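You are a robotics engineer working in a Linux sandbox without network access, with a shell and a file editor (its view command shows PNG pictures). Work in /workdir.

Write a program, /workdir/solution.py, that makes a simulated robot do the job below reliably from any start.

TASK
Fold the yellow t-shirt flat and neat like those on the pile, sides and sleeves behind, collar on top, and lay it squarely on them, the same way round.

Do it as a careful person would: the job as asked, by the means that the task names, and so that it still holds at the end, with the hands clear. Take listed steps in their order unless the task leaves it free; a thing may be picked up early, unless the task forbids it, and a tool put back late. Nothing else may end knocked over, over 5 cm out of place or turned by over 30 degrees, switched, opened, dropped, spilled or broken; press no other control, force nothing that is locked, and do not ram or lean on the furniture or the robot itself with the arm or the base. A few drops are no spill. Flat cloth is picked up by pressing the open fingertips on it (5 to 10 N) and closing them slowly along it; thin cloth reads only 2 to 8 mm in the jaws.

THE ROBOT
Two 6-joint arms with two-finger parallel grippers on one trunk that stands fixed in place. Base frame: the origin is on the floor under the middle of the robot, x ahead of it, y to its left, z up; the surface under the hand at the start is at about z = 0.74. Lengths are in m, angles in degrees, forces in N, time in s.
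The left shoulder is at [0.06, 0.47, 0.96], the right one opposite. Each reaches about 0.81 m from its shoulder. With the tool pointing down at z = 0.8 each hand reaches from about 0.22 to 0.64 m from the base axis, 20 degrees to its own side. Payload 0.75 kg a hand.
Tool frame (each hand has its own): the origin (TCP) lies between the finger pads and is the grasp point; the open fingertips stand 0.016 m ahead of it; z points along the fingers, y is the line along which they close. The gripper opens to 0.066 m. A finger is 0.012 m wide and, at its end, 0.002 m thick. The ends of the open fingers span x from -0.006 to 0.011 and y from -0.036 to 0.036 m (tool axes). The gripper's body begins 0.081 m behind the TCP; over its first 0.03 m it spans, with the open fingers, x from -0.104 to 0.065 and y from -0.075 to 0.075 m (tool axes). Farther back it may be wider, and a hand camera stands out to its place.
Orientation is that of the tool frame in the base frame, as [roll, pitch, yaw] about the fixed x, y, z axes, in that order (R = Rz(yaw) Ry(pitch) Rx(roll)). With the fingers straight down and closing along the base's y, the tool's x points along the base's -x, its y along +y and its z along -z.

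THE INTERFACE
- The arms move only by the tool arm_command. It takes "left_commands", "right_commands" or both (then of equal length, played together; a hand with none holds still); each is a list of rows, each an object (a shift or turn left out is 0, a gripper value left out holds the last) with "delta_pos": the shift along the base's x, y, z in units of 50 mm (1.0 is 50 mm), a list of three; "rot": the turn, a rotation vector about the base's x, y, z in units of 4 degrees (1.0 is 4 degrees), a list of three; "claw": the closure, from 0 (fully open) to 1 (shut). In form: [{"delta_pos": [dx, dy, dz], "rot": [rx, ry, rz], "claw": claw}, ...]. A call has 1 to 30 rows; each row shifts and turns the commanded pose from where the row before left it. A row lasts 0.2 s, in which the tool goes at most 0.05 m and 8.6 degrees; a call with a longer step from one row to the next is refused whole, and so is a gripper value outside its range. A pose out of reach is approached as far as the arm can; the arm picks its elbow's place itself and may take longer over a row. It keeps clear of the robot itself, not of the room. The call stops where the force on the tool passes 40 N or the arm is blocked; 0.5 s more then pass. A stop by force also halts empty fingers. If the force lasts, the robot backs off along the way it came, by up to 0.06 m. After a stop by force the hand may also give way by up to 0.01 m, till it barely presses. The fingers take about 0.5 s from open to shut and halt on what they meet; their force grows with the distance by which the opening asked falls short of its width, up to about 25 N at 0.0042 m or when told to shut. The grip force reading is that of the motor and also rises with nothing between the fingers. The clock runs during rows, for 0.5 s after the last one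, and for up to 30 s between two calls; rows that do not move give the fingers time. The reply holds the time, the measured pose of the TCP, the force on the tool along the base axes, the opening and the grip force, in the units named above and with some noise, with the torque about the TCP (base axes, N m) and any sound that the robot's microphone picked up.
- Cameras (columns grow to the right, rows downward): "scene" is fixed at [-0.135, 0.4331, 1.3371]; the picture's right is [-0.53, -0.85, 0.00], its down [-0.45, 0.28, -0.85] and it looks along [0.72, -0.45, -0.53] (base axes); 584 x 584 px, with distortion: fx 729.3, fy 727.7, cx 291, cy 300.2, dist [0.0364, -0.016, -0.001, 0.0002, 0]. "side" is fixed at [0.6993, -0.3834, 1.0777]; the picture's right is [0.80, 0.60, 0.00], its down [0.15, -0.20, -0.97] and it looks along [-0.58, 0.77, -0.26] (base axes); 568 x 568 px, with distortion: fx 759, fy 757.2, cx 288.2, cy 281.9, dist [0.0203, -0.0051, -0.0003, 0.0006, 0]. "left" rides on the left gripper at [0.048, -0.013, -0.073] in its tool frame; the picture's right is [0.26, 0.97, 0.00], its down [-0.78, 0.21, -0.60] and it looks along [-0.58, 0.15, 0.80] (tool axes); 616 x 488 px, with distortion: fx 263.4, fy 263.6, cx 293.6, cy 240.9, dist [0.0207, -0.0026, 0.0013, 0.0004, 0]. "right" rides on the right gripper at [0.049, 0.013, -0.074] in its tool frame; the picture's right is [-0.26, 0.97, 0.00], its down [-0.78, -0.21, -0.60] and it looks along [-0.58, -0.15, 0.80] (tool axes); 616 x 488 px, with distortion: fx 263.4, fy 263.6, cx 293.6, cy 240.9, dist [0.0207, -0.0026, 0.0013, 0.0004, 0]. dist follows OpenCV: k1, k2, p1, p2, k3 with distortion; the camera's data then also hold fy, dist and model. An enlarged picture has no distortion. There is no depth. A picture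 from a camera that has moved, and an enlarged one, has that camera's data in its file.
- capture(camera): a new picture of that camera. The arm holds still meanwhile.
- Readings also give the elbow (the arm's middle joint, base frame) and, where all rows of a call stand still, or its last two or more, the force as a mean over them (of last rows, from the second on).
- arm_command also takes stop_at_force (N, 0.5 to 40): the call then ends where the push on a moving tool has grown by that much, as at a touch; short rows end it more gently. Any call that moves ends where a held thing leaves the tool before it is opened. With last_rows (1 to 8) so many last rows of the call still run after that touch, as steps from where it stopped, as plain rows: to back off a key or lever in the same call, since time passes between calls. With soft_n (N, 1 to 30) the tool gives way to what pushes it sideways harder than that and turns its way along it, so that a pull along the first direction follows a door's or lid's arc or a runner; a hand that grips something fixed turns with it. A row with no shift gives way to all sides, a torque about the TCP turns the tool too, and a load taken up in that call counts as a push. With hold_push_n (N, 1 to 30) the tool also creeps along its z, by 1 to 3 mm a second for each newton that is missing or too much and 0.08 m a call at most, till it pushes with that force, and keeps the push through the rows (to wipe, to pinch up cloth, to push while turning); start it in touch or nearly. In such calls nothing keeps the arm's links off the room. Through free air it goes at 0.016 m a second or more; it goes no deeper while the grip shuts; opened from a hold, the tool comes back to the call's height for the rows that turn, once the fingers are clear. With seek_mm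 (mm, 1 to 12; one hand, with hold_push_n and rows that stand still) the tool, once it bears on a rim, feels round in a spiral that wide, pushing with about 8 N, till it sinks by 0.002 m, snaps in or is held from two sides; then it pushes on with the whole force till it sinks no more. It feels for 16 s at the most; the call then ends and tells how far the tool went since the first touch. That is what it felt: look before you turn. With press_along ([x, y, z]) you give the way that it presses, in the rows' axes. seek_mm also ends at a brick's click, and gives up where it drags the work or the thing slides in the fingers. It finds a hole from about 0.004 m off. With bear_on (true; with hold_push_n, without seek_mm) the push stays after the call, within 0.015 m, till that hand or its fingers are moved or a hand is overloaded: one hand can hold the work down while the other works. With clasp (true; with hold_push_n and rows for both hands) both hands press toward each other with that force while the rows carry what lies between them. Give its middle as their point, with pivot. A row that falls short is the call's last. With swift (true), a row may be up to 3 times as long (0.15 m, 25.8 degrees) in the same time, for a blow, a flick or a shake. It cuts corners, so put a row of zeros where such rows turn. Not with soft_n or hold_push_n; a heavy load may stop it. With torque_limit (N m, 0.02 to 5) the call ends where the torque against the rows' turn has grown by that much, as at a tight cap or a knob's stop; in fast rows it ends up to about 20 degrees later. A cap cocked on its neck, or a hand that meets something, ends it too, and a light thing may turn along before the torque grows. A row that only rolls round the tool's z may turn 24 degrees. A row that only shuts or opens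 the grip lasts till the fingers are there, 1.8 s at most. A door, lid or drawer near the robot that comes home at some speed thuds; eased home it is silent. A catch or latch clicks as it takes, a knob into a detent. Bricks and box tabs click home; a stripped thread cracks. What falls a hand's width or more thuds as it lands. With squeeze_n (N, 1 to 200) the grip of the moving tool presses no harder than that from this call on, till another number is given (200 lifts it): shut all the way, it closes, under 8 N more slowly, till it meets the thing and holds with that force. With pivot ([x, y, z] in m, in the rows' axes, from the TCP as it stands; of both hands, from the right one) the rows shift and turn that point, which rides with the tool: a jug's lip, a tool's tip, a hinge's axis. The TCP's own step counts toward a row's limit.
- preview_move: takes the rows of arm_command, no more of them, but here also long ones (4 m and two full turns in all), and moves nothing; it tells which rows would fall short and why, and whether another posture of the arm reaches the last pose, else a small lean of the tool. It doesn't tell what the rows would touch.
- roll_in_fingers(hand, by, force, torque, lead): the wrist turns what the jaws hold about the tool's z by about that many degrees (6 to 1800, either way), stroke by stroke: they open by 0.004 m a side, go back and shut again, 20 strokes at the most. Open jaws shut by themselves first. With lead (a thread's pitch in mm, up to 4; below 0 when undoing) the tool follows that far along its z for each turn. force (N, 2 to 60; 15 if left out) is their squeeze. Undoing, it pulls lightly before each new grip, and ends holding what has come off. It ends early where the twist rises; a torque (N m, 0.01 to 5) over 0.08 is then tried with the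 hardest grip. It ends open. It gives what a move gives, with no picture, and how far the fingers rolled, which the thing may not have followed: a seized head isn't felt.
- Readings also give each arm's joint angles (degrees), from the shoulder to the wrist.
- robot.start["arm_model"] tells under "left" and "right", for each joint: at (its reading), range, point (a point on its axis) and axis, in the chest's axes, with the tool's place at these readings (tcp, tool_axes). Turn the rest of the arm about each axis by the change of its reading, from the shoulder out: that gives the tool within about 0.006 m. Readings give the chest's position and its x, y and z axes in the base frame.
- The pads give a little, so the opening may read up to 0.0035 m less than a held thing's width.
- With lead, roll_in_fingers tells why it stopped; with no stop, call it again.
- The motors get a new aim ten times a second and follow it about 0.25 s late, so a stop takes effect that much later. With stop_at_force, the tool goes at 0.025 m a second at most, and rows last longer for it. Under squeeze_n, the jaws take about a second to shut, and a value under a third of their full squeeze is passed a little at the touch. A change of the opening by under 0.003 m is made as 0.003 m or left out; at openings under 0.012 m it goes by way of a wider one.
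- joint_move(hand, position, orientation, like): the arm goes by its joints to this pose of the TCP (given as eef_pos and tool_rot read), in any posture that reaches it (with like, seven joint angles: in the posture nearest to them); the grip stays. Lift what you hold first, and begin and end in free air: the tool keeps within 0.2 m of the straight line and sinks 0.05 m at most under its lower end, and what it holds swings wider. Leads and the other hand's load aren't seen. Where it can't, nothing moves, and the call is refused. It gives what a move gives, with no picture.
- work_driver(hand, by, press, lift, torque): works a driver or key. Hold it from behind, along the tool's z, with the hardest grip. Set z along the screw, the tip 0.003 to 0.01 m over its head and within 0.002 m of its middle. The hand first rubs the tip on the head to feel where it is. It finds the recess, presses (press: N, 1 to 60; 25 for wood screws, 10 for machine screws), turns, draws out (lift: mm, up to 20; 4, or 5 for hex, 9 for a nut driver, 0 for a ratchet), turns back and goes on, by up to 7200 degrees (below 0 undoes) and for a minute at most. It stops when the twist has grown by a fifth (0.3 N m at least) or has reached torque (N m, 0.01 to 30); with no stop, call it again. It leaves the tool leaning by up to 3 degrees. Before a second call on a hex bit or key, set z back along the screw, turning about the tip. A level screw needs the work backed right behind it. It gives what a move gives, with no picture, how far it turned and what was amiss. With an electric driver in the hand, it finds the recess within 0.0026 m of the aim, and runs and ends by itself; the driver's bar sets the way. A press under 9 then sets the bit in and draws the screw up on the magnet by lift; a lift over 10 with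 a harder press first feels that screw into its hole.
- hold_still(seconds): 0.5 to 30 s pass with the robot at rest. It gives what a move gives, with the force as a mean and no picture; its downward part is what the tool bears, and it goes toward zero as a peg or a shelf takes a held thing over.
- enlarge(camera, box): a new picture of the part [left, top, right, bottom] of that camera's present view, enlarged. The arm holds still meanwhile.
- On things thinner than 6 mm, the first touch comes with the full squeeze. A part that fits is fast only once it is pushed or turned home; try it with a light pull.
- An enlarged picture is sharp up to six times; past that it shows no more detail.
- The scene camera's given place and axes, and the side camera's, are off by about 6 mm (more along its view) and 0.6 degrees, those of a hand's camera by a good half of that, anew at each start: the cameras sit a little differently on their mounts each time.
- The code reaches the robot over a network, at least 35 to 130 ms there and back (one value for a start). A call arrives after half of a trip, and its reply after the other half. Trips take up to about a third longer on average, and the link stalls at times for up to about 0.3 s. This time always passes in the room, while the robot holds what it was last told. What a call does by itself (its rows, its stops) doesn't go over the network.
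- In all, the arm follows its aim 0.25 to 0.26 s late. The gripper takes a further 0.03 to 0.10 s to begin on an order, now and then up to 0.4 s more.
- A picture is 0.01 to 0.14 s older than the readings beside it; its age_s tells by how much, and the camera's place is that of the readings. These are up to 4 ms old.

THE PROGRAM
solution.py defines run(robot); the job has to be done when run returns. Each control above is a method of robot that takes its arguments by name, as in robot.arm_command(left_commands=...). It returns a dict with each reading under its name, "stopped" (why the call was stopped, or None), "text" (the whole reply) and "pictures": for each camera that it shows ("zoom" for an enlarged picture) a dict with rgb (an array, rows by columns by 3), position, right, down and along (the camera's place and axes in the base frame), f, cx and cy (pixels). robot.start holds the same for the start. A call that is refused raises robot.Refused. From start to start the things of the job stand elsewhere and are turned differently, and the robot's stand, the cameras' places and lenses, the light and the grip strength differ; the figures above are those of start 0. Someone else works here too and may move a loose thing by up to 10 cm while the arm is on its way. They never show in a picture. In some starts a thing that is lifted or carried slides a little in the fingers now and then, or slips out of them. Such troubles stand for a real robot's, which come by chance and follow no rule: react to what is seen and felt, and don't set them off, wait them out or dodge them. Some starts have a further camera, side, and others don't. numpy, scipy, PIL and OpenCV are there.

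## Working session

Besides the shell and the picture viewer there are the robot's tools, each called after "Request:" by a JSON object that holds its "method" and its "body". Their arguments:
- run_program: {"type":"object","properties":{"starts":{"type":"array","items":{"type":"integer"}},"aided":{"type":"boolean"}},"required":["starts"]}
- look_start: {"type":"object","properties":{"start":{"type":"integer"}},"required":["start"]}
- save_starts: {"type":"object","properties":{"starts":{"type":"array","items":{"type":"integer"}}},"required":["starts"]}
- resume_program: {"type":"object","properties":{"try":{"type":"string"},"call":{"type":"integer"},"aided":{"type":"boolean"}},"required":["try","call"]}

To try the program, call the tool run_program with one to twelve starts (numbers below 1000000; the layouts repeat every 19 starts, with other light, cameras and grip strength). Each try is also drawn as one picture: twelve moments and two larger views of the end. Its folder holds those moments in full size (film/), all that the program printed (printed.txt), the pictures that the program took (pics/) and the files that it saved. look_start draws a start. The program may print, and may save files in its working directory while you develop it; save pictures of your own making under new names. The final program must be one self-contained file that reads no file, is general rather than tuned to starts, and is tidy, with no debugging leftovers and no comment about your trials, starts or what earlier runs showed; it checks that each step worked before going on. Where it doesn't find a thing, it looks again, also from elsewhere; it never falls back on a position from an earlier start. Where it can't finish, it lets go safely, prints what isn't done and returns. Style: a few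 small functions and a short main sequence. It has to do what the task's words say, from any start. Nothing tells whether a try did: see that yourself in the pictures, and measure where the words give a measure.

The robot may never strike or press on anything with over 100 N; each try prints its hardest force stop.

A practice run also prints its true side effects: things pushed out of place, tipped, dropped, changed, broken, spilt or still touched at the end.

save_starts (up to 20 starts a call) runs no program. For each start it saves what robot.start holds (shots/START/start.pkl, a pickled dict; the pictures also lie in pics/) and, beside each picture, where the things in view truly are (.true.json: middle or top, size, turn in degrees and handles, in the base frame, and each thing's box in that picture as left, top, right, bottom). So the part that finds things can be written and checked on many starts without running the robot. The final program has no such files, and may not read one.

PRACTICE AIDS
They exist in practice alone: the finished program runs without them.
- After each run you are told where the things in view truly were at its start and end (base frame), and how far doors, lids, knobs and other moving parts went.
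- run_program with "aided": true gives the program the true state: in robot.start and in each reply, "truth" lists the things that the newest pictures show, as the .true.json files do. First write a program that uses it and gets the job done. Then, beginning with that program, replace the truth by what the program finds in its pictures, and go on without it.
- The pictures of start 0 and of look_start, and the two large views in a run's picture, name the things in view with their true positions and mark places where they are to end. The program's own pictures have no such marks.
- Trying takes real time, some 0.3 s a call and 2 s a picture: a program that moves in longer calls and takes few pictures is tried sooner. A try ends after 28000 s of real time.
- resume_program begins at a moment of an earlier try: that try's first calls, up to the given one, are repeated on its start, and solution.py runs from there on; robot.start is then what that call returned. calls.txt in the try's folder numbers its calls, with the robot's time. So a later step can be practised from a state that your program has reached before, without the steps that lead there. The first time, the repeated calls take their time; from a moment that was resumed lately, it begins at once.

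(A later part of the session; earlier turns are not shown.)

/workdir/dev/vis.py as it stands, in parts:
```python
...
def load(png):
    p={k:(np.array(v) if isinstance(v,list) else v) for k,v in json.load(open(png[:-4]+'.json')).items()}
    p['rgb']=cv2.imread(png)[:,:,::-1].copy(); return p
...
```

```bash
cd /workdir/dev; for f in e2.py e7.py e11.py e12.py vis.py ik.py; do echo "=== $f"; cat $f; done
```

```text
=== e2.py
def run(robot):
    t0=time.time()
    b=Bot(robot); P,yaw=shirt_truth(robot.start)
    V={-13:1,-4:2,-1:3,0:3}.get(round(yaw),3)
    hl,hr,goal,pinch={1:((0.31,0.17),(0.05,-0.05),35,0),2:((0.34,0.22),(0.04,-0.13),35,1),3:((0.33,0.21),(0.06,-0.12),90,0)}[V]
    print('variant',V)
    c0=P(0.22,0)[:2]; c1=np.array([0.47,0.07])
    def F(s):
        y=yaw+(goal-yaw)*s; c=c0+(c1-c0)*s
        return frame(c-0.22*np.array([np.cos(np.radians(y)),np.sin(np.radians(y))]),y),y
    def O(h,p,y):
        d=p[:2]-SH[h][:2]
        return ori(y+(-30 if h=='left' else 0))
    H={'left':hl,'right':hr}
    b.move(**{h:(P(*H[h],0.08),O(h,P(*H[h]),yaw)) for h in HANDS}); b.show('above')
    b.move(**{h:P(*H[h],0.025) for h in HANDS})
    b.send(**both(rows(7)),hold_push_n=6 if pinch else 3); b.show('push'); resync(b)
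    z=0.018; opt=dict(hold_push_n=3)
    if pinch:
        b.send(**both([{'claw':c} for c in np.linspace(0.2,1,5)]),hold_push_n=6); b.show('pinch'); resync(b); z=0.035; opt={}
    n=int(abs(goal-yaw)/4)+1
    z0={h:b.cmd[h][0][2]-0.74 for h in HANDS}
    b.path({h:[(F(s)[0](*H[h],z if pinch else z0[h]),O(h,F(s)[0](*H[h]),F(s)[1])) for s in np.linspace(0,1,n+1)[1:]] for h in HANDS},**opt); b.show('dragged')
    b.snap('scene'); tr(b.r)
    print('want',[F(1)[0](*q).round(3).tolist() for q in [(0,0.166),(0,-0.166),(0.346,-0.252),(0.346,0.252),(0.435,0)]])
    if pinch: b.send(**both(rows(2,claw=0.3)))
    resync(b)
    b.move(claw=0,**{h:b.cmd[h][0]+[0,0,0.05] for h in HANDS})
    b.move(left=([0.42,0.22,1.15],ori(-20,10,-40)),right=([0.42,-0.12,1.15],ori(20,10,40))); b.show('look')
    b.snap('scene','left','right'); tr(b.r)
    print('wall',time.time()-t0)
=== e7.py
def run(robot):
    t0=time.time()
    b=Bot(robot); P,yaw=frame((0.282,-0.0485),32.9),32.9
    c=P(0.215,0.095); psi=82; e=np.array([np.sin(np.radians(psi)),-np.cos(np.radians(psi))]); d=np.array([-e[1],e[0]])
    def f(x,y,h,psi,tilt,span=0.385):
        F=frame((x,y),psi)
        return {k:(F(s*span/2,0,h),ori(psi,tilt,psi-90)) for k,s in (('left',1),('right',-1))}
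    E=np.array([0.59,0.04])
    def K(s,h,t=0): return (*(E+s*e),h,psi,t)
    via(b,f,[(c[0],c[1],0.02,yaw,0),(c[0]+0.02,c[1]-0.07,0.16,yaw+20,0),(0.35,0.07,0.32,75,0),K(-0.36,0.38)],step=0.04); b.show('hang')
    level(b); b.snap('side'); tr(b.r)
    via(b,f,[K(-0.36,0.38),K(-0.31,0.335),K(-0.16,0.19)],step=0.03); b.show('half'); b.snap('side','scene'); tr(b.r)
    via(b,f,[K(-0.16,0.19),K(-0.03,0.055),K(0,0.028)],step=0.03); b.show('down'); b.snap('side','scene'); tr(b.r)
    b.send(**both(rows(1,claw=claw(0.025))))
    via(b,f,[K(0,0.028),K(0.005,0.06),K(-0.03,0.12)]); b.show('free')
    look(b,'scene','side','left','right'); print('MARK',b.r['t'])
    oc,neck=own(b.r)
    sh=(oc[1,:2]-E)@e; ss=(oc[2,:2]-E)@e; print('hem s',sh,'sleeve s',ss)
    line=-0.178
    A={'left':oc[2,:2]+0.012*e-0.012*d,'right':oc[1,:2]+0.004*e+0.02*d}
    r={h:line-(A[h]-E)@e for h in HANDS}; print(r)
    def g(th,lift=0):
        th=np.radians(th)
        return {h:(np.r_[A[h]+e*(r[h]-0.003)*(1-np.cos(th)),0.74+0.02+lift+0.8*r[h]*np.sin(th)+0.012*th/np.pi],ori(psi)) for h in HANDS}
    pinch1(b,{h:(np.r_[A[h],0.74],ori(psi)) for h in HANDS},w=0.04,pics=('left','right'))
    via(b,g,[(a,) for a in range(0,91,15)],step=0.025); b.show('top'); b.snap('side','scene'); tr(b.r)
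    via(b,g,[(a,) for a in range(90,181,15)],step=0.025); b.show('over'); b.snap('side','scene'); tr(b.r)
    b.send(**both(rows(1,claw=claw(0.025))))
    via(b,g,[(180,0),(180,0.09)]); b.show('free')
    look(b,'scene','side','left','right')
    print('wall',time.time()-t0)
=== e11.py
def run(robot):
    t0=time.time()
    b=Bot(robot); tr(b.r)
    c0,y0=np.array([0.502,0.042]),82.
    c1,y1=np.array([0.49,0.07]),20.
    def F(s):
        c=c0+(c1-c0)*s; y=y0+(y1-y0)*s
        return frame(c,y),y
    def g(s,z):
        P,y=F(s); k=0.002*min(1,4*s)
        return {'left':(P(0.155+k,0,z),ori(y-60)),'right':(P(-0.15-k,0,z),ori(y-60))}
    G=g(0,0.07); b.move(claw=0.85,step=0.05,**G); b.show('above')
    reach(b,g(0,0.018),n=1); b.show('low')
    touch(b,HANDS,3)
    z0={h:b.cmd[h][0][2]-0.74 for h in HANDS}
    b.path({h:[g(s,z0[h])[h] for s in np.linspace(0,1,15)[1:]] for h in HANDS},hold_push_n=3,press_along=DN); b.show('dragged')
    tr(b.r); resync(b)
    b.move(**{h:b.cmd[h][0]+[0,0,0.09] for h in HANDS}); b.show('up')
    oc,neck=own(b.r); psi=20.; d=np.array([np.cos(np.radians(psi)),np.sin(np.radians(psi))]); n=np.array([-d[1],d[0]])
    hem=(oc[0]+oc[1])[:2]/2+0.019*n*0; print('hem',hem,'neck',neck)
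    O=hem-0.02*n; F=frame(O,psi)
    def f(a,h,span=0.15):
        return {'left':(F(a,span/2,h),ori(psi-90,25,psi-90)),'right':(F(a,-span/2,h),ori(psi+90,25,psi+90))}
    G=f(0.01,0.08,0.2)
    b.move(left=(G['left'][0]+[0.1,0.05,0],G['left'][1]),right=G['right'],claw=claw(0.036),step=0.05)
    b.move(**f(0.008,0.06)); b.snap('left','right')
    reach(b,f(0.008,0.018),n=1); b.show('low'); touch(b,HANDS,5)
    b.send(**both(rows(1,claw=1)),hold_push_n=5,press_along=DN); b.show('pinch'); resync(b)
    S=0.152
    via(b,f,[(0.008,0.02,0.15),(0.02,0.13,S),(0.01,0.27,S)],step=0.04); b.show('top'); b.snap('side'); tr(b.r)
    oc,neck=own(b.r); E=(neck[:2]-O)@d-0.025; print('E',E)
    via(b,f,[(0.01,0.27,S),(E-0.20,0.23,S),(E-0.13,0.20,S),(E-0.07,0.155,S)],step=0.03); b.show('mid'); b.snap('side'); tr(b.r)
    via(b,f,[(E-0.07,0.155,S),(E-0.015,0.085,S),(E+0.005,0.045,S)],step=0.025); b.show('end'); b.snap('side'); tr(b.r)
    via(b,f,[(E+0.005,0.045,S),(E+0.011,0.045,S)],step=0.002,claw=claw(0.025)); b.show('open')
    via(b,f,[(E+0.011,0.045,S),(E+0.03,0.08,S),(E,0.15,0.26)],step=0.04)
    C=rect(b.r); a0=np.sort((C[:,:2]-O)@d)[:2].mean(); v0=((C[:,:2]-O)@n).mean(); print('fold at',a0,v0)
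    b.move(claw=0,step=0.05,left=([0.36,0.28,1.0],ori(-30)),right=(F(a0+0.015,v0-0.045,0.09),ori(psi)))
    b.snap('scene','side'); tr(b.r)
    b.path({'right':[(F(a0+0.015,v0+v,z),ori(psi)) for v in (-0.048,-0.02,0.015,0.048) for z in (0.062,0.025,0.015,0.015,0.05,0.075)]}); b.show('pat',['right'])
    b.move(right=(F(a0-0.01,v0,0.10),ori(psi-90,15,psi)),claw=claw(0.05))
    b.snap('scene','side'); C=rect(b.r); a0=np.sort((C[:,:2]-O)@d)[:2].mean(); print('MARK',b.r['t'])
    p=F(a0+0.014,v0)
    def f(x,y,h,psi,tilt): return {'right':(np.array([x,y,0.74+h]),ori(psi-90,tilt,psi))}
    x,y=p[:2]
    reach(b,f(x,y,0.026,psi,15),n=1); b.show('over',['right']); touch(b,['right'],4)
    b.send(right_commands=rows(1,claw=1),hold_push_n=4,press_along=DN); b.show('pinch',['right']); b.snap('side')
    z=b.pos('right')[2]; b.cmd['right']=(np.r_[b.cmd['right'][0][:2],z-0.006],b.cmd['right'][1])
    q=F(a0+0.10,v0)
    via(b,f,[(x,y,z-0.746,psi,15),(x+0.03,y+0.01,0.13,psi,10)],step=0.03); b.snap('side')
    via(b,f,[(x+0.03,y+0.01,0.13,psi,10),(q[0],q[1],0.30,psi,0)],step=0.03); b.show('hang',['right']); b.snap('side','scene','left'); tr(b.r)
    P=frame((0.358,-0.32),5); 
    def K(a,h,t=0): return (*P(a,0)[:2],h+0.042,185,t)
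    via(b,f,[(q[0],q[1],0.30,psi,0),K(0.125,0.245)],step=0.04); b.show('above',['right']); b.snap('side','scene'); tr(b.r)
    via(b,f,[K(0.125,0.245),K(0.09,0.205),K(0.0,0.125,0)],step=0.025); b.snap('side','scene'); tr(b.r)
    via(b,f,[K(0.0,0.125,0),K(-0.085,0.05,0),K(-0.105,0.03,0)],step=0.025); b.show('end',['right']); b.snap('side','scene'); tr(b.r)
    via(b,f,[K(-0.105,0.03,0),K(-0.11,0.03,0)],step=0.002,claw=claw(0.035))
    via(b,f,[K(-0.11,0.03,0),K(-0.13,0.07,0),K(-0.10,0.16,0)],step=0.02)
    b.snap('side','scene','right'); print(b.r['truth'])
    print('wall',time.time()-t0)
=== e12.py
def run(robot):
    t0=time.time()
    b=Bot(robot); P,yaw=shirt_truth(robot.start); out=[]
    def shot(tag,**g):
        b.move(step=0.05,**g); b.send(**both(rows(1)))
        for h in g:
            r=robot.capture(camera=h); p=r['pictures'][h]
            out.append(dict(tag=tag,hand=h,pic={k:v for k,v in p.items() if k!='rgb'},pos=r[h+'_eef_pos'],rot=r[h+'_tool_rot'],q=r[h+'_joint angles'],F=r[h+'_wrist_force'],truth=r.get('truth')))
    shot('A',left=([0.36,0.16,1.12],ori(-10,-15,-20)),right=([0.36,-0.08,1.12],ori(10,-15,20)))
    shot('B',left=([0.40,0.26,1.14],ori(-10,12,-20)),right=([0.40,-0.12,1.14],ori(10,15,20)))
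    shot('C',left=([0.42,0.30,1.08],ori(-80,10,-80)),right=([0.42,-0.16,1.08],ori(80,10,80)))
    shot('D',left=([0.52,0.22,0.98],ori(30,0,0)),right=([0.30,-0.02,0.98],ori(30,0,0)))
    shot('E',left=([0.30,0.10,0.98],ori(-40,0,0)),right=([0.50,-0.12,0.98],ori(-40,0,0)))
    shot('F',left=(P(0.405,0.095,0.09),ori(yaw)),right=(P(0.02,-0.12,0.12),ori(yaw)))
    shot('G',left=(P(0.02,0.12,0.12),ori(yaw)),right=(P(0.33,-0.2,0.09),ori(yaw)))
    shot('H',left=([0.36,0.2,1.05],ori(-10,-15,-20)),right=([0.36,-0.42,1.12],ori(0,-12,0)))
    shot('I',right=([0.42,-0.42,1.12],ori(0,8,0)))
    pickle.dump(out,open('data.pkl','wb'))
    print('wall',time.time()-t0, time.time())
=== vis.py
import numpy as np, cv2, json, pickle
def load(png):
    p={k:(np.array(v) if isinstance(v,list) else v) for k,v in json.load(open(png[:-4]+'.json')).items()}
    p['rgb']=cv2.imread(png)[:,:,::-1].copy(); return p
def project(p,X):
    d=np.asarray(X,float)-p['position']
    z=d@p['along']; z=np.where(z>1e-3,z,np.nan); x=d@p['right']/z; y=d@p['down']/z
    k1,k2,p1,p2,k3=p.get('dist',np.zeros(5)); r=np.minimum(x*x+y*y,4)
    g=1+k1*r+k2*r*r+k3*r**3
    return np.stack([p['f']*(x*g+2*p1*x*y+p2*(r+2*x*x))+p['cx'],p.get('fy',p['f'])*(y*g+p1*(r+2*y*y)+2*p2*x*y)+p['cy']],-1)
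def ortho(p,o,yaw,ur,vr,res=0.001,z=0.742):
    u=np.arange(ur[1],ur[0],-res); v=np.arange(vr[1],vr[0],-res)
    U,V=np.meshgrid(u,v,indexing='ij'); c,s=np.cos(np.radians(yaw)),np.sin(np.radians(yaw))
    X=np.stack([o[0]+U*c-V*s,o[1]+U*s+V*c,U*0+z],-1)
    m=np.nan_to_num(project(p,X),nan=-9).astype(np.float32)
    return cv2.remap(p['rgb'],m[...,0],m[...,1],cv2.INTER_LINEAR)
def grid(im,ur,vr,res=0.001,step=0.05):
    im=im.copy()
    for u in np.arange(np.ceil(ur[0]/step)*step,ur[1],step):
        r=int(round((ur[1]-u)/res)); cv2.putText(im,'%.2f'%u,(0,r),0,0.35,(255,255,255),1)
        for v in np.arange(np.ceil(vr[0]/step)*step,vr[1],step):
            c=int(round((vr[1]-v)/res)); cv2.drawMarker(im,(c,r),(0,255,255),0,5,1)
    for v in np.arange(np.ceil(vr[0]/step)*step,vr[1],step):
        cv2.putText(im,'%.2f'%v,(int(round((vr[1]-v)/res))-12,10),0,0.35,(255,255,255),1)
    return im
=== ik.py
import pickle, numpy as np
from lib0 import *
M=pickle.load(open('/workdir/shots/0/start.pkl','rb'))['arm_model']
J=[0,1,3,4,5,6]
def fk(h,q):
    m=M[h]; R=Rot.identity(); t=np.zeros(3); ax=[];pt=[]
    for j,qq in zip(J,q):
        a=R.apply(m['axis'][j]); p=R.apply(m['point'][j])+t; ax.append(a); pt.append(p)
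        r=Rot.from_rotvec(a/np.linalg.norm(a)*np.radians(qq-m['at'][j])); R=r*R; t=r.apply(t-p)+p
    return R.apply(m['tcp'])+t+[0,0,0.96], R*Rot.from_matrix(np.array(m['tool_axes']).T), np.array(ax), np.array(pt)+[0,0,0.96]
def ik(h,p,R,q=None):
    q=np.array([M[h]['at'][j] for j in J] if q is None else q,float)
    for _ in range(200):
        P,Q,ax,pt=fk(h,q); e=np.r_[p-P,0.2*(R*Q.inv()).as_rotvec()]
        if np.linalg.norm(e)<2e-4: break
        Jm=np.vstack([np.cross(ax,P-pt).T,0.2*ax.T]); d=np.degrees(np.linalg.solve(Jm.T@Jm+1e-5*np.eye(6),Jm.T@e))
        q+=d*min(1,8/np.abs(d).max())
    return q,np.linalg.norm(e)
if __name__=='__main__':
    q=None
    for p,t in [((0.38,-0.1,0.76),20),((0.38,-0.12,0.82),35),((0.37,-0.2,0.83),45),((0.37,-0.3,0.83),45),((0.36,-0.42,0.81),45),((0.23,-0.65,0.81),45),((0.5,-0.61,0.81),45)]:
        q,e=ik('right',np.array(p),ori(0,t,90),q); print(p,t,q.round(0),round(e,4))
```

```bash
cd /workdir/dev; python - <<'E'
s=open('e12.py').read()
s=s.replace("pos=r[h+'_eef_pos'],rot=r[h+'_tool_rot'],q=r[h+'_joint angles'],F=r[h+'_wrist_force'],truth=r.get('truth')))","pos=b.r[h+'_eef_pos'],rot=b.r[h+'_tool_rot'],q=b.r[h+'_joint angles'],F=b.r[h+'_wrist_force'],truth=r.get('truth'),rgb=p['rgb']))")
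s=s.replace("pickle.dump(out,open('data.pkl','wb'))","pickle.dump(dict(start={k:v for k,v in robot.start.items()},shots=out),open('data.pkl','wb'))")
open('e12.py','w').write(s)
E
cat lib0.py e12.py > ../solution.py; python -c "
import pickle
s=pickle.load(open('/workdir/shots/0/start.pkl','rb'))
print(s.keys()); print(s['text'][:1500]); print(s['truth']) if 'truth' in s else None
print({k:(v if k!='rgb' else v.shape) for k,v in s['pictures']['left'].items()})
"; cat /workdir/shots/0/pics/000_scene.true.json | head -c 4000; cat dev/mont.py 2>/dev/null; cat mont.py orth.py crop.py
```

```text
dict_keys(['stopped', 'text', 't', 'left_eef_pos', 'left_tool_rot', 'left_wrist_force', 'left_torque', 'left_grip_width', 'left_finger_force', 'left_joint angles', 'left_elbow', 'right_eef_pos', 'right_tool_rot', 'right_wrist_force', 'right_torque', 'right_grip_width', 'right_finger_force', 'right_joint angles', 'right_elbow', 'chest position', 'chest axes', 'pictures', 'arm_model'])
t: 0.0
left_eef_pos: [0.4126, 0.3277, 0.9909]
left_tool_rot: [179.8, -0.8, 179.9]
left_wrist_force: [-0.5, 0.2, -0.6]
left_torque: [0.0, 0.0, 0.02]
left_grip_width: 0.0661
left_finger_force: 0.1
left_joint angles: [21.9, 5.8, 0.0, 96.1, 0.1, 79.0, 21.8]
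left_elbow: [0.1431, 0.4371, 1.2522]
right_eef_pos: [0.2833, -0.0539, 1.0455]
right_tool_rot: [-179.3, -0.4, -179.7]
right_wrist_force: [0.3, -0.2, 0.1]
right_torque: [-0.02, -0.02, -0.02]
right_grip_width: 0.0661
right_finger_force: 0.1
right_joint angles: [61.8, 24.2, 0.0, 59.0, 0.1, 97.7, 61.4]
right_elbow: [0.1439, -0.314, 1.209]
chest position: [-0.0, -0.0001, 0.96]
chest axes: [[1.0, 0.0, 0.0], [0.0, 1.0, 0.0], [0.0, 0.0, 1.0]]
{'position': array([0.3655, 0.3152, 1.0641]), 'right': array([-0.2548,  0.9669,  0.0078]), 'down': array([0.7845, 0.202 , 0.5862]), 'along': array([ 0.5653,  0.1555, -0.8101]), 'f': 263.4, 'cx': 293.6, 'cy': 240.9, 'fy': 263.6, 'dist': array([ 0.0207, -0.0026,  0.0013,  0.0004,  0.    ]), 'model': 'radial', 'age_s': 0.047, 'rgb': (488, 616, 3)}
{"time_s": 0.0, "things": [{"name": "yellow t-shirt", "centre": [0.449, 0.121, 0.742], "corners": [[0.547, -0.139, 0.743], [0.58, 0.365, 0.743], [0.229, 0.302, 0.742], [0.207, -0.03, 0.742]], "top_z": 0.748, "own_corners": [[0.229, 0.302, 0.742], [0.207, -0.03, 0.742], [0.547, -0.139, 0.743], [0.58, 0.365, 0.743]], "lies_open": 1.0, "neck": [0.652, 0.107, 0.742], "box": [18, 325, 475, 603]}]}import sys,glob,cv2,numpy as np,os
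# usage: mont.py run [cols] [size] [filter,...] [from] [to]
run=sorted(glob.glob('/workdir/runs/*'+sys.argv[1]+'*'))[-1] if sys.argv[1]!='last' else sorted(glob.glob('/workdir/runs/*'),key=lambda p:int(os.path.basename(p).split('_')[0]))[-1]
cols=int(sys.argv[2]) if len(sys.argv)>2 else 4
size=int(sys.argv[3]) if len(sys.argv)>3 else 400
flt=sys.argv[4].split(',') if len(sys.argv)>4 else ['']
a=int(sys.argv[5]) if len(sys.argv)>5 else 1
z=int(sys.argv[6]) if len(sys.argv)>6 else 99999
if flt[0].startswith('@'): fs=sorted(glob.glob(run+'/'+flt[0][1:]+'*.*g'))[a-1:z]
else: fs=[f for f in sorted(glob.glob(run+'/pics/*.png')) if any(k in os.path.basename(f) for k in flt) and a<=int(os.path.basename(f).split('_')[0])<=z]
ims=[]
for f in fs:
    im=cv2.imread(f); s=size/max(im.shape[:2]); im=cv2.resize(im,None,fx=s,fy=s,interpolation=cv2.INTER_AREA)
    cv2.putText(im,os.path.basename(f)[:-4],(3,14),0,0.5,(0,255,0),1); ims.append(im)
H=max(i.shape[0] for i in ims); W=max(i.shape[1] for i in ims)
ims=[np.pad(i,((0,H-i.shape[0]),(0,W-i.shape[1]),(0,0))) for i in ims]
while len(ims)%cols: ims.append(ims[0]*0)
M=np.vstack([np.hstack(ims[i:i+cols]) for i in range(0,len(ims),cols)])
cv2.imwrite('/workdir/pics/m.png',M); print(run,len(fs),M.shape)
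# usage: orth.py run x y yaw half z names...
import sys,glob,os
from vis import *
run=sorted(glob.glob('/workdir/runs/'+sys.argv[1]+'*'))[-1]
x,y,yaw,hu,hv,z=map(float,sys.argv[2:8]); res=float(os.environ.get('RES',0.001)); out=[]
for n in sys.argv[8:]:
    p=load(glob.glob(run+'/pics/'+n+'*.png')[0]); ur,vr=(-hu,hu),(-hv,hv)
    out.append(grid(ortho(p,(x,y),yaw,ur,vr,res,z),ur,vr,res))
cv2.imwrite('/workdir/pics/m.png',np.hstack(out)[:,:,::-1])
# usage: crop.py run cam x y w cols size from to
import sys,glob,os,cv2,numpy as np
run=sorted(glob.glob('/workdir/runs/'+sys.argv[1]+'*'))[-1]; cam=sys.argv[2]; x,y,w,cols,size,a,z=map(int,sys.argv[3:10])
ims=[]
for f in sorted(glob.glob(run+'/pics/*_'+cam+'.png')):
    n=int(os.path.basename(f).split('_')[0])
    if a<=n<=z:
        im=cv2.resize(cv2.imread(f)[y:y+w,x:x+w],(size,size),interpolation=cv2.INTER_CUBIC); cv2.putText(im,str(n),(3,16),0,0.6,(0,255,0),2); ims.append(im)
while len(ims)%cols: ims.append(ims[0]*0)
cv2.imwrite('/workdir/pics/m.png',np.vstack([np.hstack(ims[i:i+cols]) for i in range(0,len(ims),cols)]))
```

Request:
{"method": "run_program", "body": {"starts": [0,2,4,5,8,11,14,18], "aided": true}}

```text
start 0: the program ran to its end; ended at 30 s after 35 calls; force stops 0; side effects: none; picture: runs/017_start0/film.png
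truly, at the start (base frame, m): yellow t-shirt middle [0.449, 0.121, 0.742], its own corners (two of the hem, then the upper outer ends) [[0.229, 0.302, 0.742], [0.207, -0.03, 0.742], [0.547, -0.139, 0.743], [0.58, 0.365, 0.743]], the middle of its top edge [0.652, 0.107, 0.742], 100% lying open
truly, at the end (base frame, m): yellow t-shirt middle [0.449, 0.121, 0.742], its own corners (two of the hem, then the upper outer ends) [[0.229, 0.302, 0.742], [0.207, -0.03, 0.742], [0.547, -0.139, 0.743], [0.58, 0.365, 0.743]], the middle of its top edge [0.652, 0.107, 0.742], 100% lying open; folded red t-shirt middle [0.517, -0.366, 0.771], turned -92.0 degrees; folded teal t-shirt middle [0.515, -0.365, 0.75], turned -95.0 degrees
wall 87.57305932044983 1798367559.1537504

start 2: the program crashed; ended at 17 s after 21 calls; force stops 0; side effects: none; picture: runs/017_start2/film.png
truly, at the start (base frame, m): yellow t-shirt middle [0.457, -0.081, 0.742], its own corners (two of the hem, then the upper outer ends) [[0.254, 0.119, 0.742], [0.203, -0.21, 0.742], [0.532, -0.348, 0.743], [0.609, 0.151, 0.743]], the middle of its top edge [0.658, -0.112, 0.742], 100% lying open; folded red t-shirt middle [0.335, -0.563, 0.771], turned -84.0 degrees; folded teal t-shirt middle [0.335, -0.556, 0.75], turned -86.0 degrees
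truly, at the end (base frame, m): yellow t-shirt middle [0.457, -0.081, 0.742], its own corners (two of the hem, then the upper outer ends) [[0.254, 0.119, 0.742], [0.203, -0.21, 0.742], [0.532, -0.348, 0.743], [0.609, 0.151, 0.743]], the middle of its top edge [0.658, -0.112, 0.742], 100% lying open
Traceback (most recent call last):
  File "solution.py", line 136, in run
    shot('F',left=(P(0.405,0.095,0.09),ori(yaw)),right=(P(0.02,-0.12,0.12),ori(yaw)))
    ~~~~^^^^^^^^^^^^^^^^^^^^^^^^^^^^^^^^^^^^^^^^^^^^^^^^^^^^^^^^^^^^^^^^^^^^^^^^^^^^^
  File "solution.py", line 127, in shot
    b.move(step=0.05,**g); b.send(**both(rows(1)))
    ~~~~~~^^^^^^^^^^^^^^^
  File "solution.py", line 58, in move
    s.path(P,claw,**opt)
    ~~~~~~^^^^^^^^^^^^^^
  File "solution.py", line 46, in path
    s.send(**{h+'_commands':rows[h][i:i+30] for h in rows},**k)
    ~~~~~~^^^^^^^^^^^^^^^^^^^^^^^^^^^^^^^^^^^^^^^^^^^^^^^^^^^^^
  File "solution.py", line 30, in send
    s.r=s.robot.arm_command(**k)
        ~~~~~~~~~~~~~~~~~~~^^^^^
Refused: row 9 steps farther than a row can; nothing moved

start 4: the program ran to its end; ended at 27 s after 35 calls; force stops 0; side effects: none; picture: runs/017_start4/film.png
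truly, at the start (base frame, m): yellow t-shirt middle [0.452, 0.077, 0.742], its own corners (two of the hem, then the upper outer ends) [[0.234, 0.26, 0.742], [0.209, -0.072, 0.742], [0.548, -0.184, 0.743], [0.585, 0.32, 0.743]], the middle of its top edge [0.654, 0.061, 0.742], 100% lying open
truly, at the end (base frame, m): yellow t-shirt middle [0.452, 0.077, 0.742], its own corners (two of the hem, then the upper outer ends) [[0.234, 0.26, 0.742], [0.209, -0.072, 0.742], [0.548, -0.184, 0.743], [0.585, 0.32, 0.743]], the middle of its top edge [0.654, 0.061, 0.742], 100% lying open; folded red t-shirt middle [0.516, -0.344, 0.771], turned -63.0 degrees; folded teal t-shirt middle [0.512, -0.345, 0.75], turned -66.0 degrees
wall 83.15762615203857 1798367555.0572145

start 5: the program crashed; ended at 18 s after 21 calls; force stops 0; side effects: none; picture: runs/017_start5/film.png
truly, at the start (base frame, m): yellow t-shirt middle [0.461, -0.064, 0.742], its own corners (two of the hem, then the upper outer ends) [[0.253, 0.131, 0.742], [0.21, -0.199, 0.742], [0.542, -0.329, 0.743], [0.607, 0.171, 0.743]], the middle of its top edge [0.662, -0.09, 0.742], 100% lying open
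truly, at the end (base frame, m): yellow t-shirt middle [0.461, -0.064, 0.742], its own corners (two of the hem, then the upper outer ends) [[0.253, 0.131, 0.742], [0.21, -0.199, 0.742], [0.542, -0.329, 0.743], [0.607, 0.171, 0.743]], the middle of its top edge [0.662, -0.09, 0.742], 100% lying open; folded red t-shirt middle [0.525, -0.506, 0.771], turned -81.0 degrees; folded teal t-shirt middle [0.524, -0.498, 0.75], turned -84.0 degrees
Traceback (most recent call last):
  File "solution.py", line 136, in run
    shot('F',left=(P(0.405,0.095,0.09),ori(yaw)),right=(P(0.02,-0.12,0.12),ori(yaw)))
    ~~~~^^^^^^^^^^^^^^^^^^^^^^^^^^^^^^^^^^^^^^^^^^^^^^^^^^^^^^^^^^^^^^^^^^^^^^^^^^^^^
  File "solution.py", line 127, in shot
    b.move(step=0.05,**g); b.send(**both(rows(1)))
    ~~~~~~^^^^^^^^^^^^^^^
  File "solution.py", line 58, in move
    s.path(P,claw,**opt)
    ~~~~~~^^^^^^^^^^^^^^
  File "solution.py", line 46, in path
    s.send(**{h+'_commands':rows[h][i:i+30] for h in rows},**k)
    ~~~~~~^^^^^^^^^^^^^^^^^^^^^^^^^^^^^^^^^^^^^^^^^^^^^^^^^^^^^
  File "solution.py", line 30, in send
    s.r=s.robot.arm_command(**k)
        ~~~~~~~~~~~~~~~~~~~^^^^^
Refused: row 9 steps farther than a row can; nothing moved

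start 8: the program ran to its end; ended at 27 s after 35 calls; force stops 0; side effects: none; picture: runs/017_start8/film.png
truly, at the start (base frame, m): yellow t-shirt middle [0.465, 0.096, 0.742], its own corners (two of the hem, then the upper outer ends) [[0.242, 0.273, 0.742], [0.226, -0.059, 0.742], [0.567, -0.162, 0.743], [0.592, 0.342, 0.743]], the middle of its top edge [0.668, 0.086, 0.742], 100% lying open; folded red t-shirt middle [0.384, -0.378, 0.771], turned -58.0 degrees; folded teal t-shirt middle [0.379, -0.379, 0.75], turned -61.0 degrees
truly, at the end (base frame, m): yellow t-shirt middle [0.465, 0.096, 0.742], its own corners (two of the hem, then the upper outer ends) [[0.242, 0.273, 0.742], [0.226, -0.059, 0.742], [0.567, -0.162, 0.743], [0.592, 0.342, 0.743]], the middle of its top edge [0.668, 0.086, 0.742], 100% lying open; folded red t-shirt middle [0.384, -0.378, 0.771], turned -58.0 degrees; folded teal t-shirt middle [0.379, -0.379, 0.75], turned -61.0 degrees
wall 86.64944171905518 1798367558.5277562

start 11: the program ran to its end; ended at 29 s after 35 calls; force stops 0; side effects: none; picture: runs/017_start11/film.png
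truly, at the start (base frame, m): yellow t-shirt middle [0.497, 0.162, 0.742], its own corners (two of the hem, then the upper outer ends) [[0.273, 0.337, 0.742], [0.259, 0.005, 0.742], [0.602, -0.095, 0.743], [0.622, 0.409, 0.743]], the middle of its top edge [0.7, 0.153, 0.742], 100% lying open; folded red t-shirt middle [0.43, -0.306, 0.771], turned -72.0 degrees; folded teal t-shirt middle [0.428, -0.3, 0.75], turned -75.0 degrees
truly, at the end (base frame, m): yellow t-shirt middle [0.497, 0.162, 0.742], its own corners (two of the hem, then the upper outer ends) [[0.273, 0.337, 0.742], [0.259, 0.005, 0.742], [0.602, -0.095, 0.743], [0.622, 0.409, 0.743]], the middle of its top edge [0.7, 0.153, 0.742], 100% lying open; folded red t-shirt middle [0.43, -0.306, 0.771], turned -72.0 degrees; folded teal t-shirt middle [0.428, -0.3, 0.75], turned -75.0 degrees
wall 86.59481048583984 1798367556.459453

start 14: the program ran to its end; ended at 27 s after 35 calls; force stops 0; side effects: none; picture: runs/017_start14/film.png
truly, at the start (base frame, m): yellow t-shirt middle [0.443, 0.045, 0.742], its own corners (two of the hem, then the upper outer ends) [[0.223, 0.226, 0.742], [0.202, -0.106, 0.742], [0.542, -0.214, 0.743], [0.574, 0.29, 0.743]], the middle of its top edge [0.646, 0.033, 0.742], 100% lying open; folded red t-shirt middle [0.423, -0.443, 0.771], turned -114.0 degrees; folded teal t-shirt middle [0.421, -0.434, 0.75], turned -117.0 degrees
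truly, at the end (base frame, m): yellow t-shirt middle [0.443, 0.045, 0.742], its own corners (two of the hem, then the upper outer ends) [[0.223, 0.226, 0.742], [0.202, -0.106, 0.742], [0.542, -0.214, 0.743], [0.574, 0.29, 0.743]], the middle of its top edge [0.646, 0.033, 0.742], 100% lying open; folded red t-shirt middle [0.423, -0.443, 0.771], turned -114.0 degrees; folded teal t-shirt middle [0.421, -0.434, 0.75], turned -117.0 degrees
wall 84.22854590415955 1798367554.0385642

start 18: the program ran to its end; ended at 29 s after 35 calls; force stops 0; side effects: none; picture: runs/017_start18/film.png
truly, at the start (base frame, m): yellow t-shirt middle [0.468, 0.099, 0.742], its own corners (two of the hem, then the upper outer ends) [[0.227, 0.251, 0.742], [0.248, -0.081, 0.742], [0.598, -0.145, 0.743], [0.566, 0.358, 0.743]], the middle of its top edge [0.671, 0.112, 0.742], 100% lying open
truly, at the end (base frame, m): yellow t-shirt middle [0.468, 0.099, 0.742], its own corners (two of the hem, then the upper outer ends) [[0.227, 0.251, 0.742], [0.248, -0.081, 0.742], [0.598, -0.145, 0.743], [0.566, 0.358, 0.743]], the middle of its top edge [0.671, 0.112, 0.742], 100% lying open; folded red t-shirt middle [0.563, -0.354, 0.771], turned -114.0 degrees; folded teal t-shirt middle [0.561, -0.345, 0.75], turned -117.0 degrees
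wall 62.11489653587341 1798367615.133543
```

```bash
cd /workdir/dev; ls ../runs/017_start0 ../runs/017_start0/pics | head -60; python mont.py 017_start0 4 400 left,right
```

```text
../runs/017_start0:
calls.txt
data.pkl
film
film.png
pics
printed.txt
solution.py

../runs/017_start0/pics:
000_left.json
000_left.png
000_right.json
000_right.png
000_scene.json
000_scene.png
000_side.json
000_side.png
003_left.json
003_left.png
004_right.json
004_right.png
007_left.json
007_left.png
009_right.json
009_right.png
012_left.json
012_left.png
013_right.json
013_right.png
017_left.json
017_left.png
018_right.json
018_right.png
021_left.json
021_left.png
022_right.json
022_right.png
026_left.json
026_left.png
027_right.json
027_right.png
030_left.json
030_left.png
031_right.json
031_right.png
035_left.json
035_left.png
036_right.json
036_right.png
039_right.json
039_right.png
/workdir/runs/017_start0 17 (1585, 1600, 3)
```

View /workdir/pics/m.png

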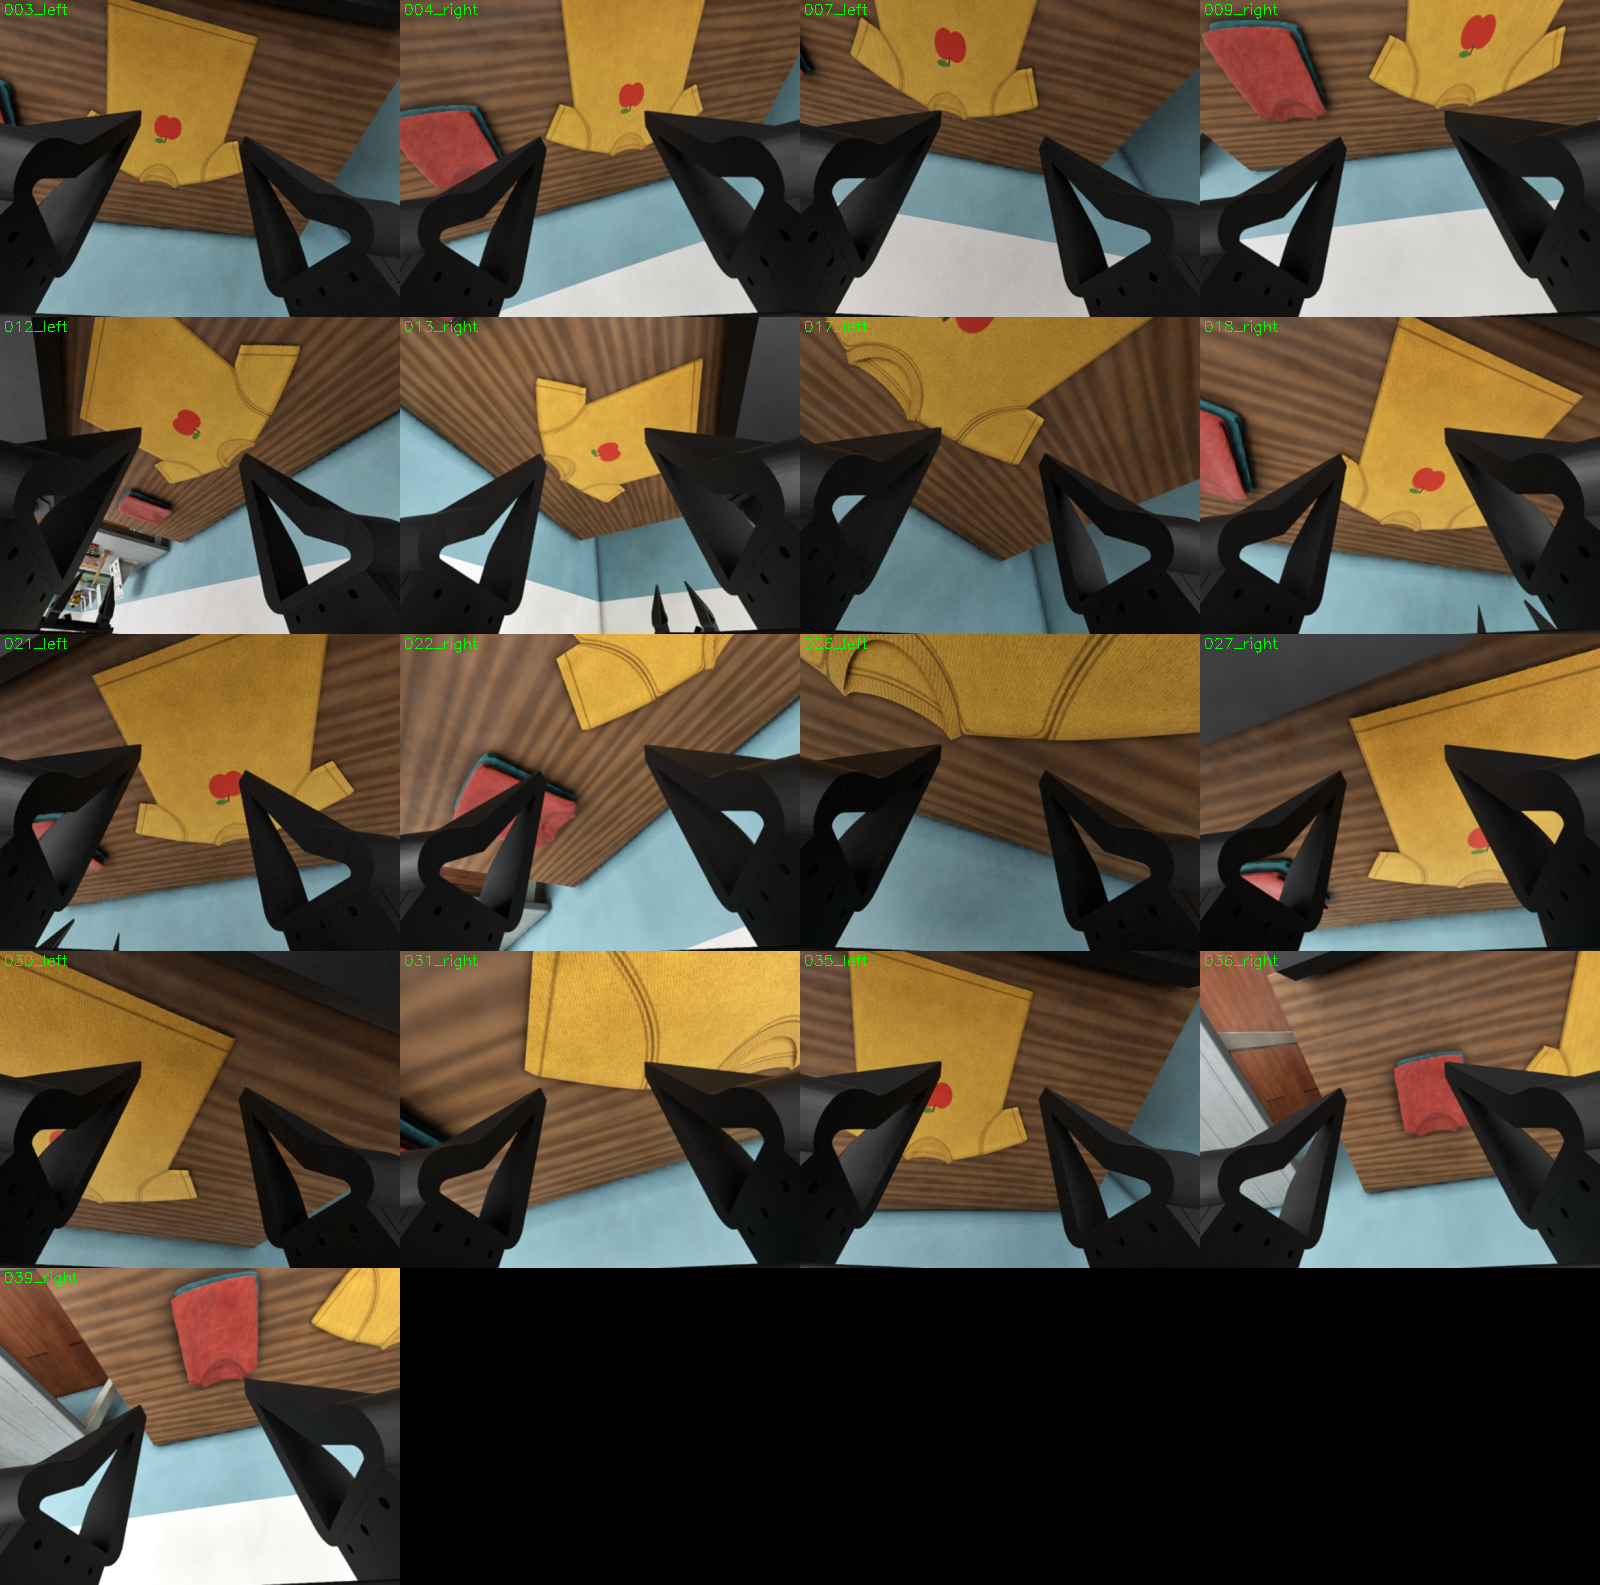

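```bash
cd /workdir/dev; python - <<'E'
import cv2,numpy as np,glob
ims=[]
for s in range(19):
    im=cv2.imread(f'/workdir/shots/{s}/pics/000_right.png'); im=cv2.resize(im,(320,254),interpolation=cv2.INTER_AREA); cv2.putText(im,str(s),(3,16),0,0.6,(0,255,0),2); ims.append(im)
ims.append(ims[0]*0)
cv2.imwrite('/workdir/pics/m.png',np.vstack([np.hstack(ims[i:i+5]) for i in range(0,20,5)]))
E
```

```text
(no output)
```

View /workdir/pics/m.png

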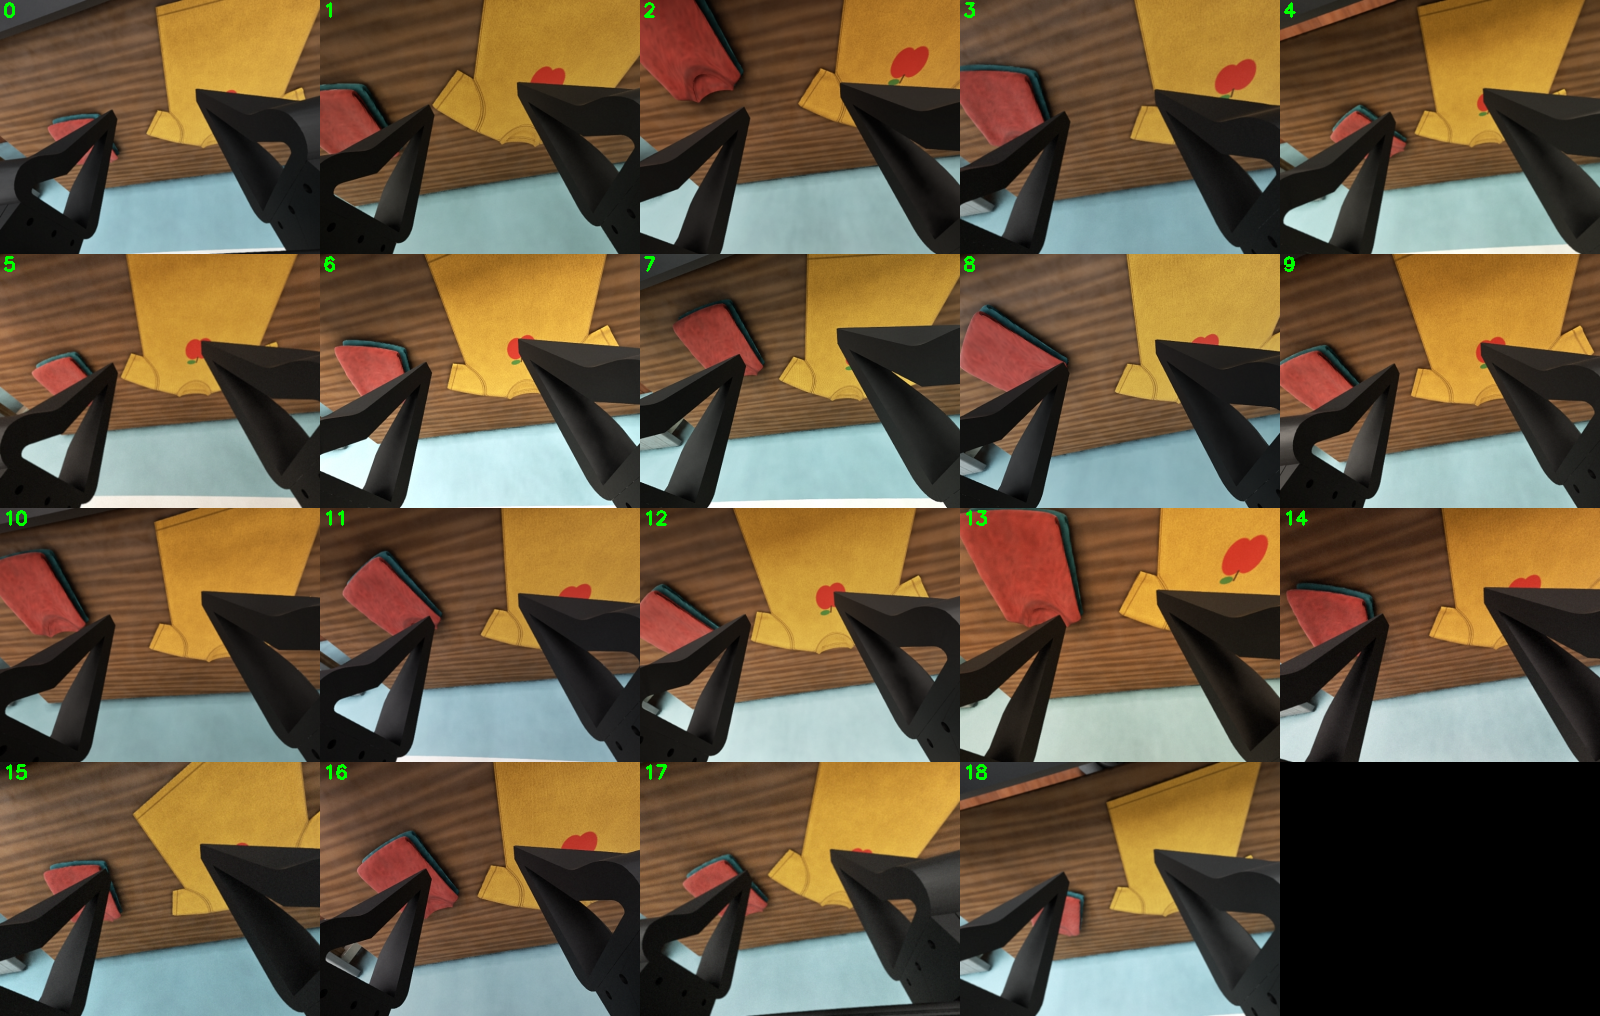

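Request:
{"method": "save_starts", "body": {"starts": [19,20,21,22,23,24,25,26,27,28,29,30,31,32,33,34,35,36,37,38]}}

```text
shots/19: start.pkl, pics/000_scene.true.json, pics/000_right.true.json, pics/000_left.true.json, pics/000_side.true.json
shots/20: start.pkl, pics/000_scene.true.json, pics/000_right.true.json, pics/000_left.true.json, pics/000_side.true.json
shots/21: start.pkl, pics/000_scene.true.json, pics/000_right.true.json, pics/000_left.true.json, pics/000_side.true.json
shots/22: start.pkl, pics/000_scene.true.json, pics/000_right.true.json, pics/000_left.true.json, pics/000_side.true.json
shots/23: start.pkl, pics/000_scene.true.json, pics/000_right.true.json, pics/000_left.true.json, pics/000_side.true.json
shots/24: start.pkl, pics/000_scene.true.json, pics/000_right.true.json, pics/000_left.true.json, pics/000_side.true.json
shots/25: start.pkl, pics/000_scene.true.json, pics/000_right.true.json, pics/000_left.true.json, pics/000_side.true.json
shots/26: start.pkl, pics/000_scene.true.json, pics/000_right.true.json, pics/000_left.true.json, pics/000_side.true.json
shots/27: start.pkl, pics/000_scene.true.json, pics/000_right.true.json, pics/000_left.true.json, pics/000_side.true.json
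shots/28: start.pkl, pics/000_scene.true.json, pics/000_right.true.json, pics/000_left.true.json, pics/000_side.true.json
shots/29: start.pkl, pics/000_scene.true.json, pics/000_right.true.json, pics/000_left.true.json, pics/000_side.true.json
shots/30: start.pkl, pics/000_scene.true.json, pics/000_right.true.json, pics/000_left.true.json, pics/000_side.true.json
shots/31: start.pkl, pics/000_scene.true.json, pics/000_right.true.json, pics/000_left.true.json, pics/000_side.true.json
shots/32: start.pkl, pics/000_scene.true.json, pics/000_right.true.json, pics/000_left.true.json, pics/000_side.true.json
shots/33: start.pkl, pics/000_scene.true.json, pics/000_right.true.json, pics/000_left.true.json, pics/000_side.true.json
shots/34: start.pkl, pics/000_scene.true.json, pics/000_right.true.json, pics/000_left.true.json, pics/000_side.true.json
shots/35: start.pkl, pics/000_scene.true.json, pics/000_right.true.json, pics/000_left.true.json, pics/000_side.true.json
shots/36: start.pkl, pics/000_scene.true.json, pics/000_right.true.json, pics/000_left.true.json, pics/000_side.true.json
shots/37: start.pkl, pics/000_scene.true.json, pics/000_right.true.json, pics/000_left.true.json, pics/000_side.true.json
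shots/38: start.pkl, pics/000_scene.true.json, pics/000_right.true.json, pics/000_left.true.json, pics/000_side.true.json
```

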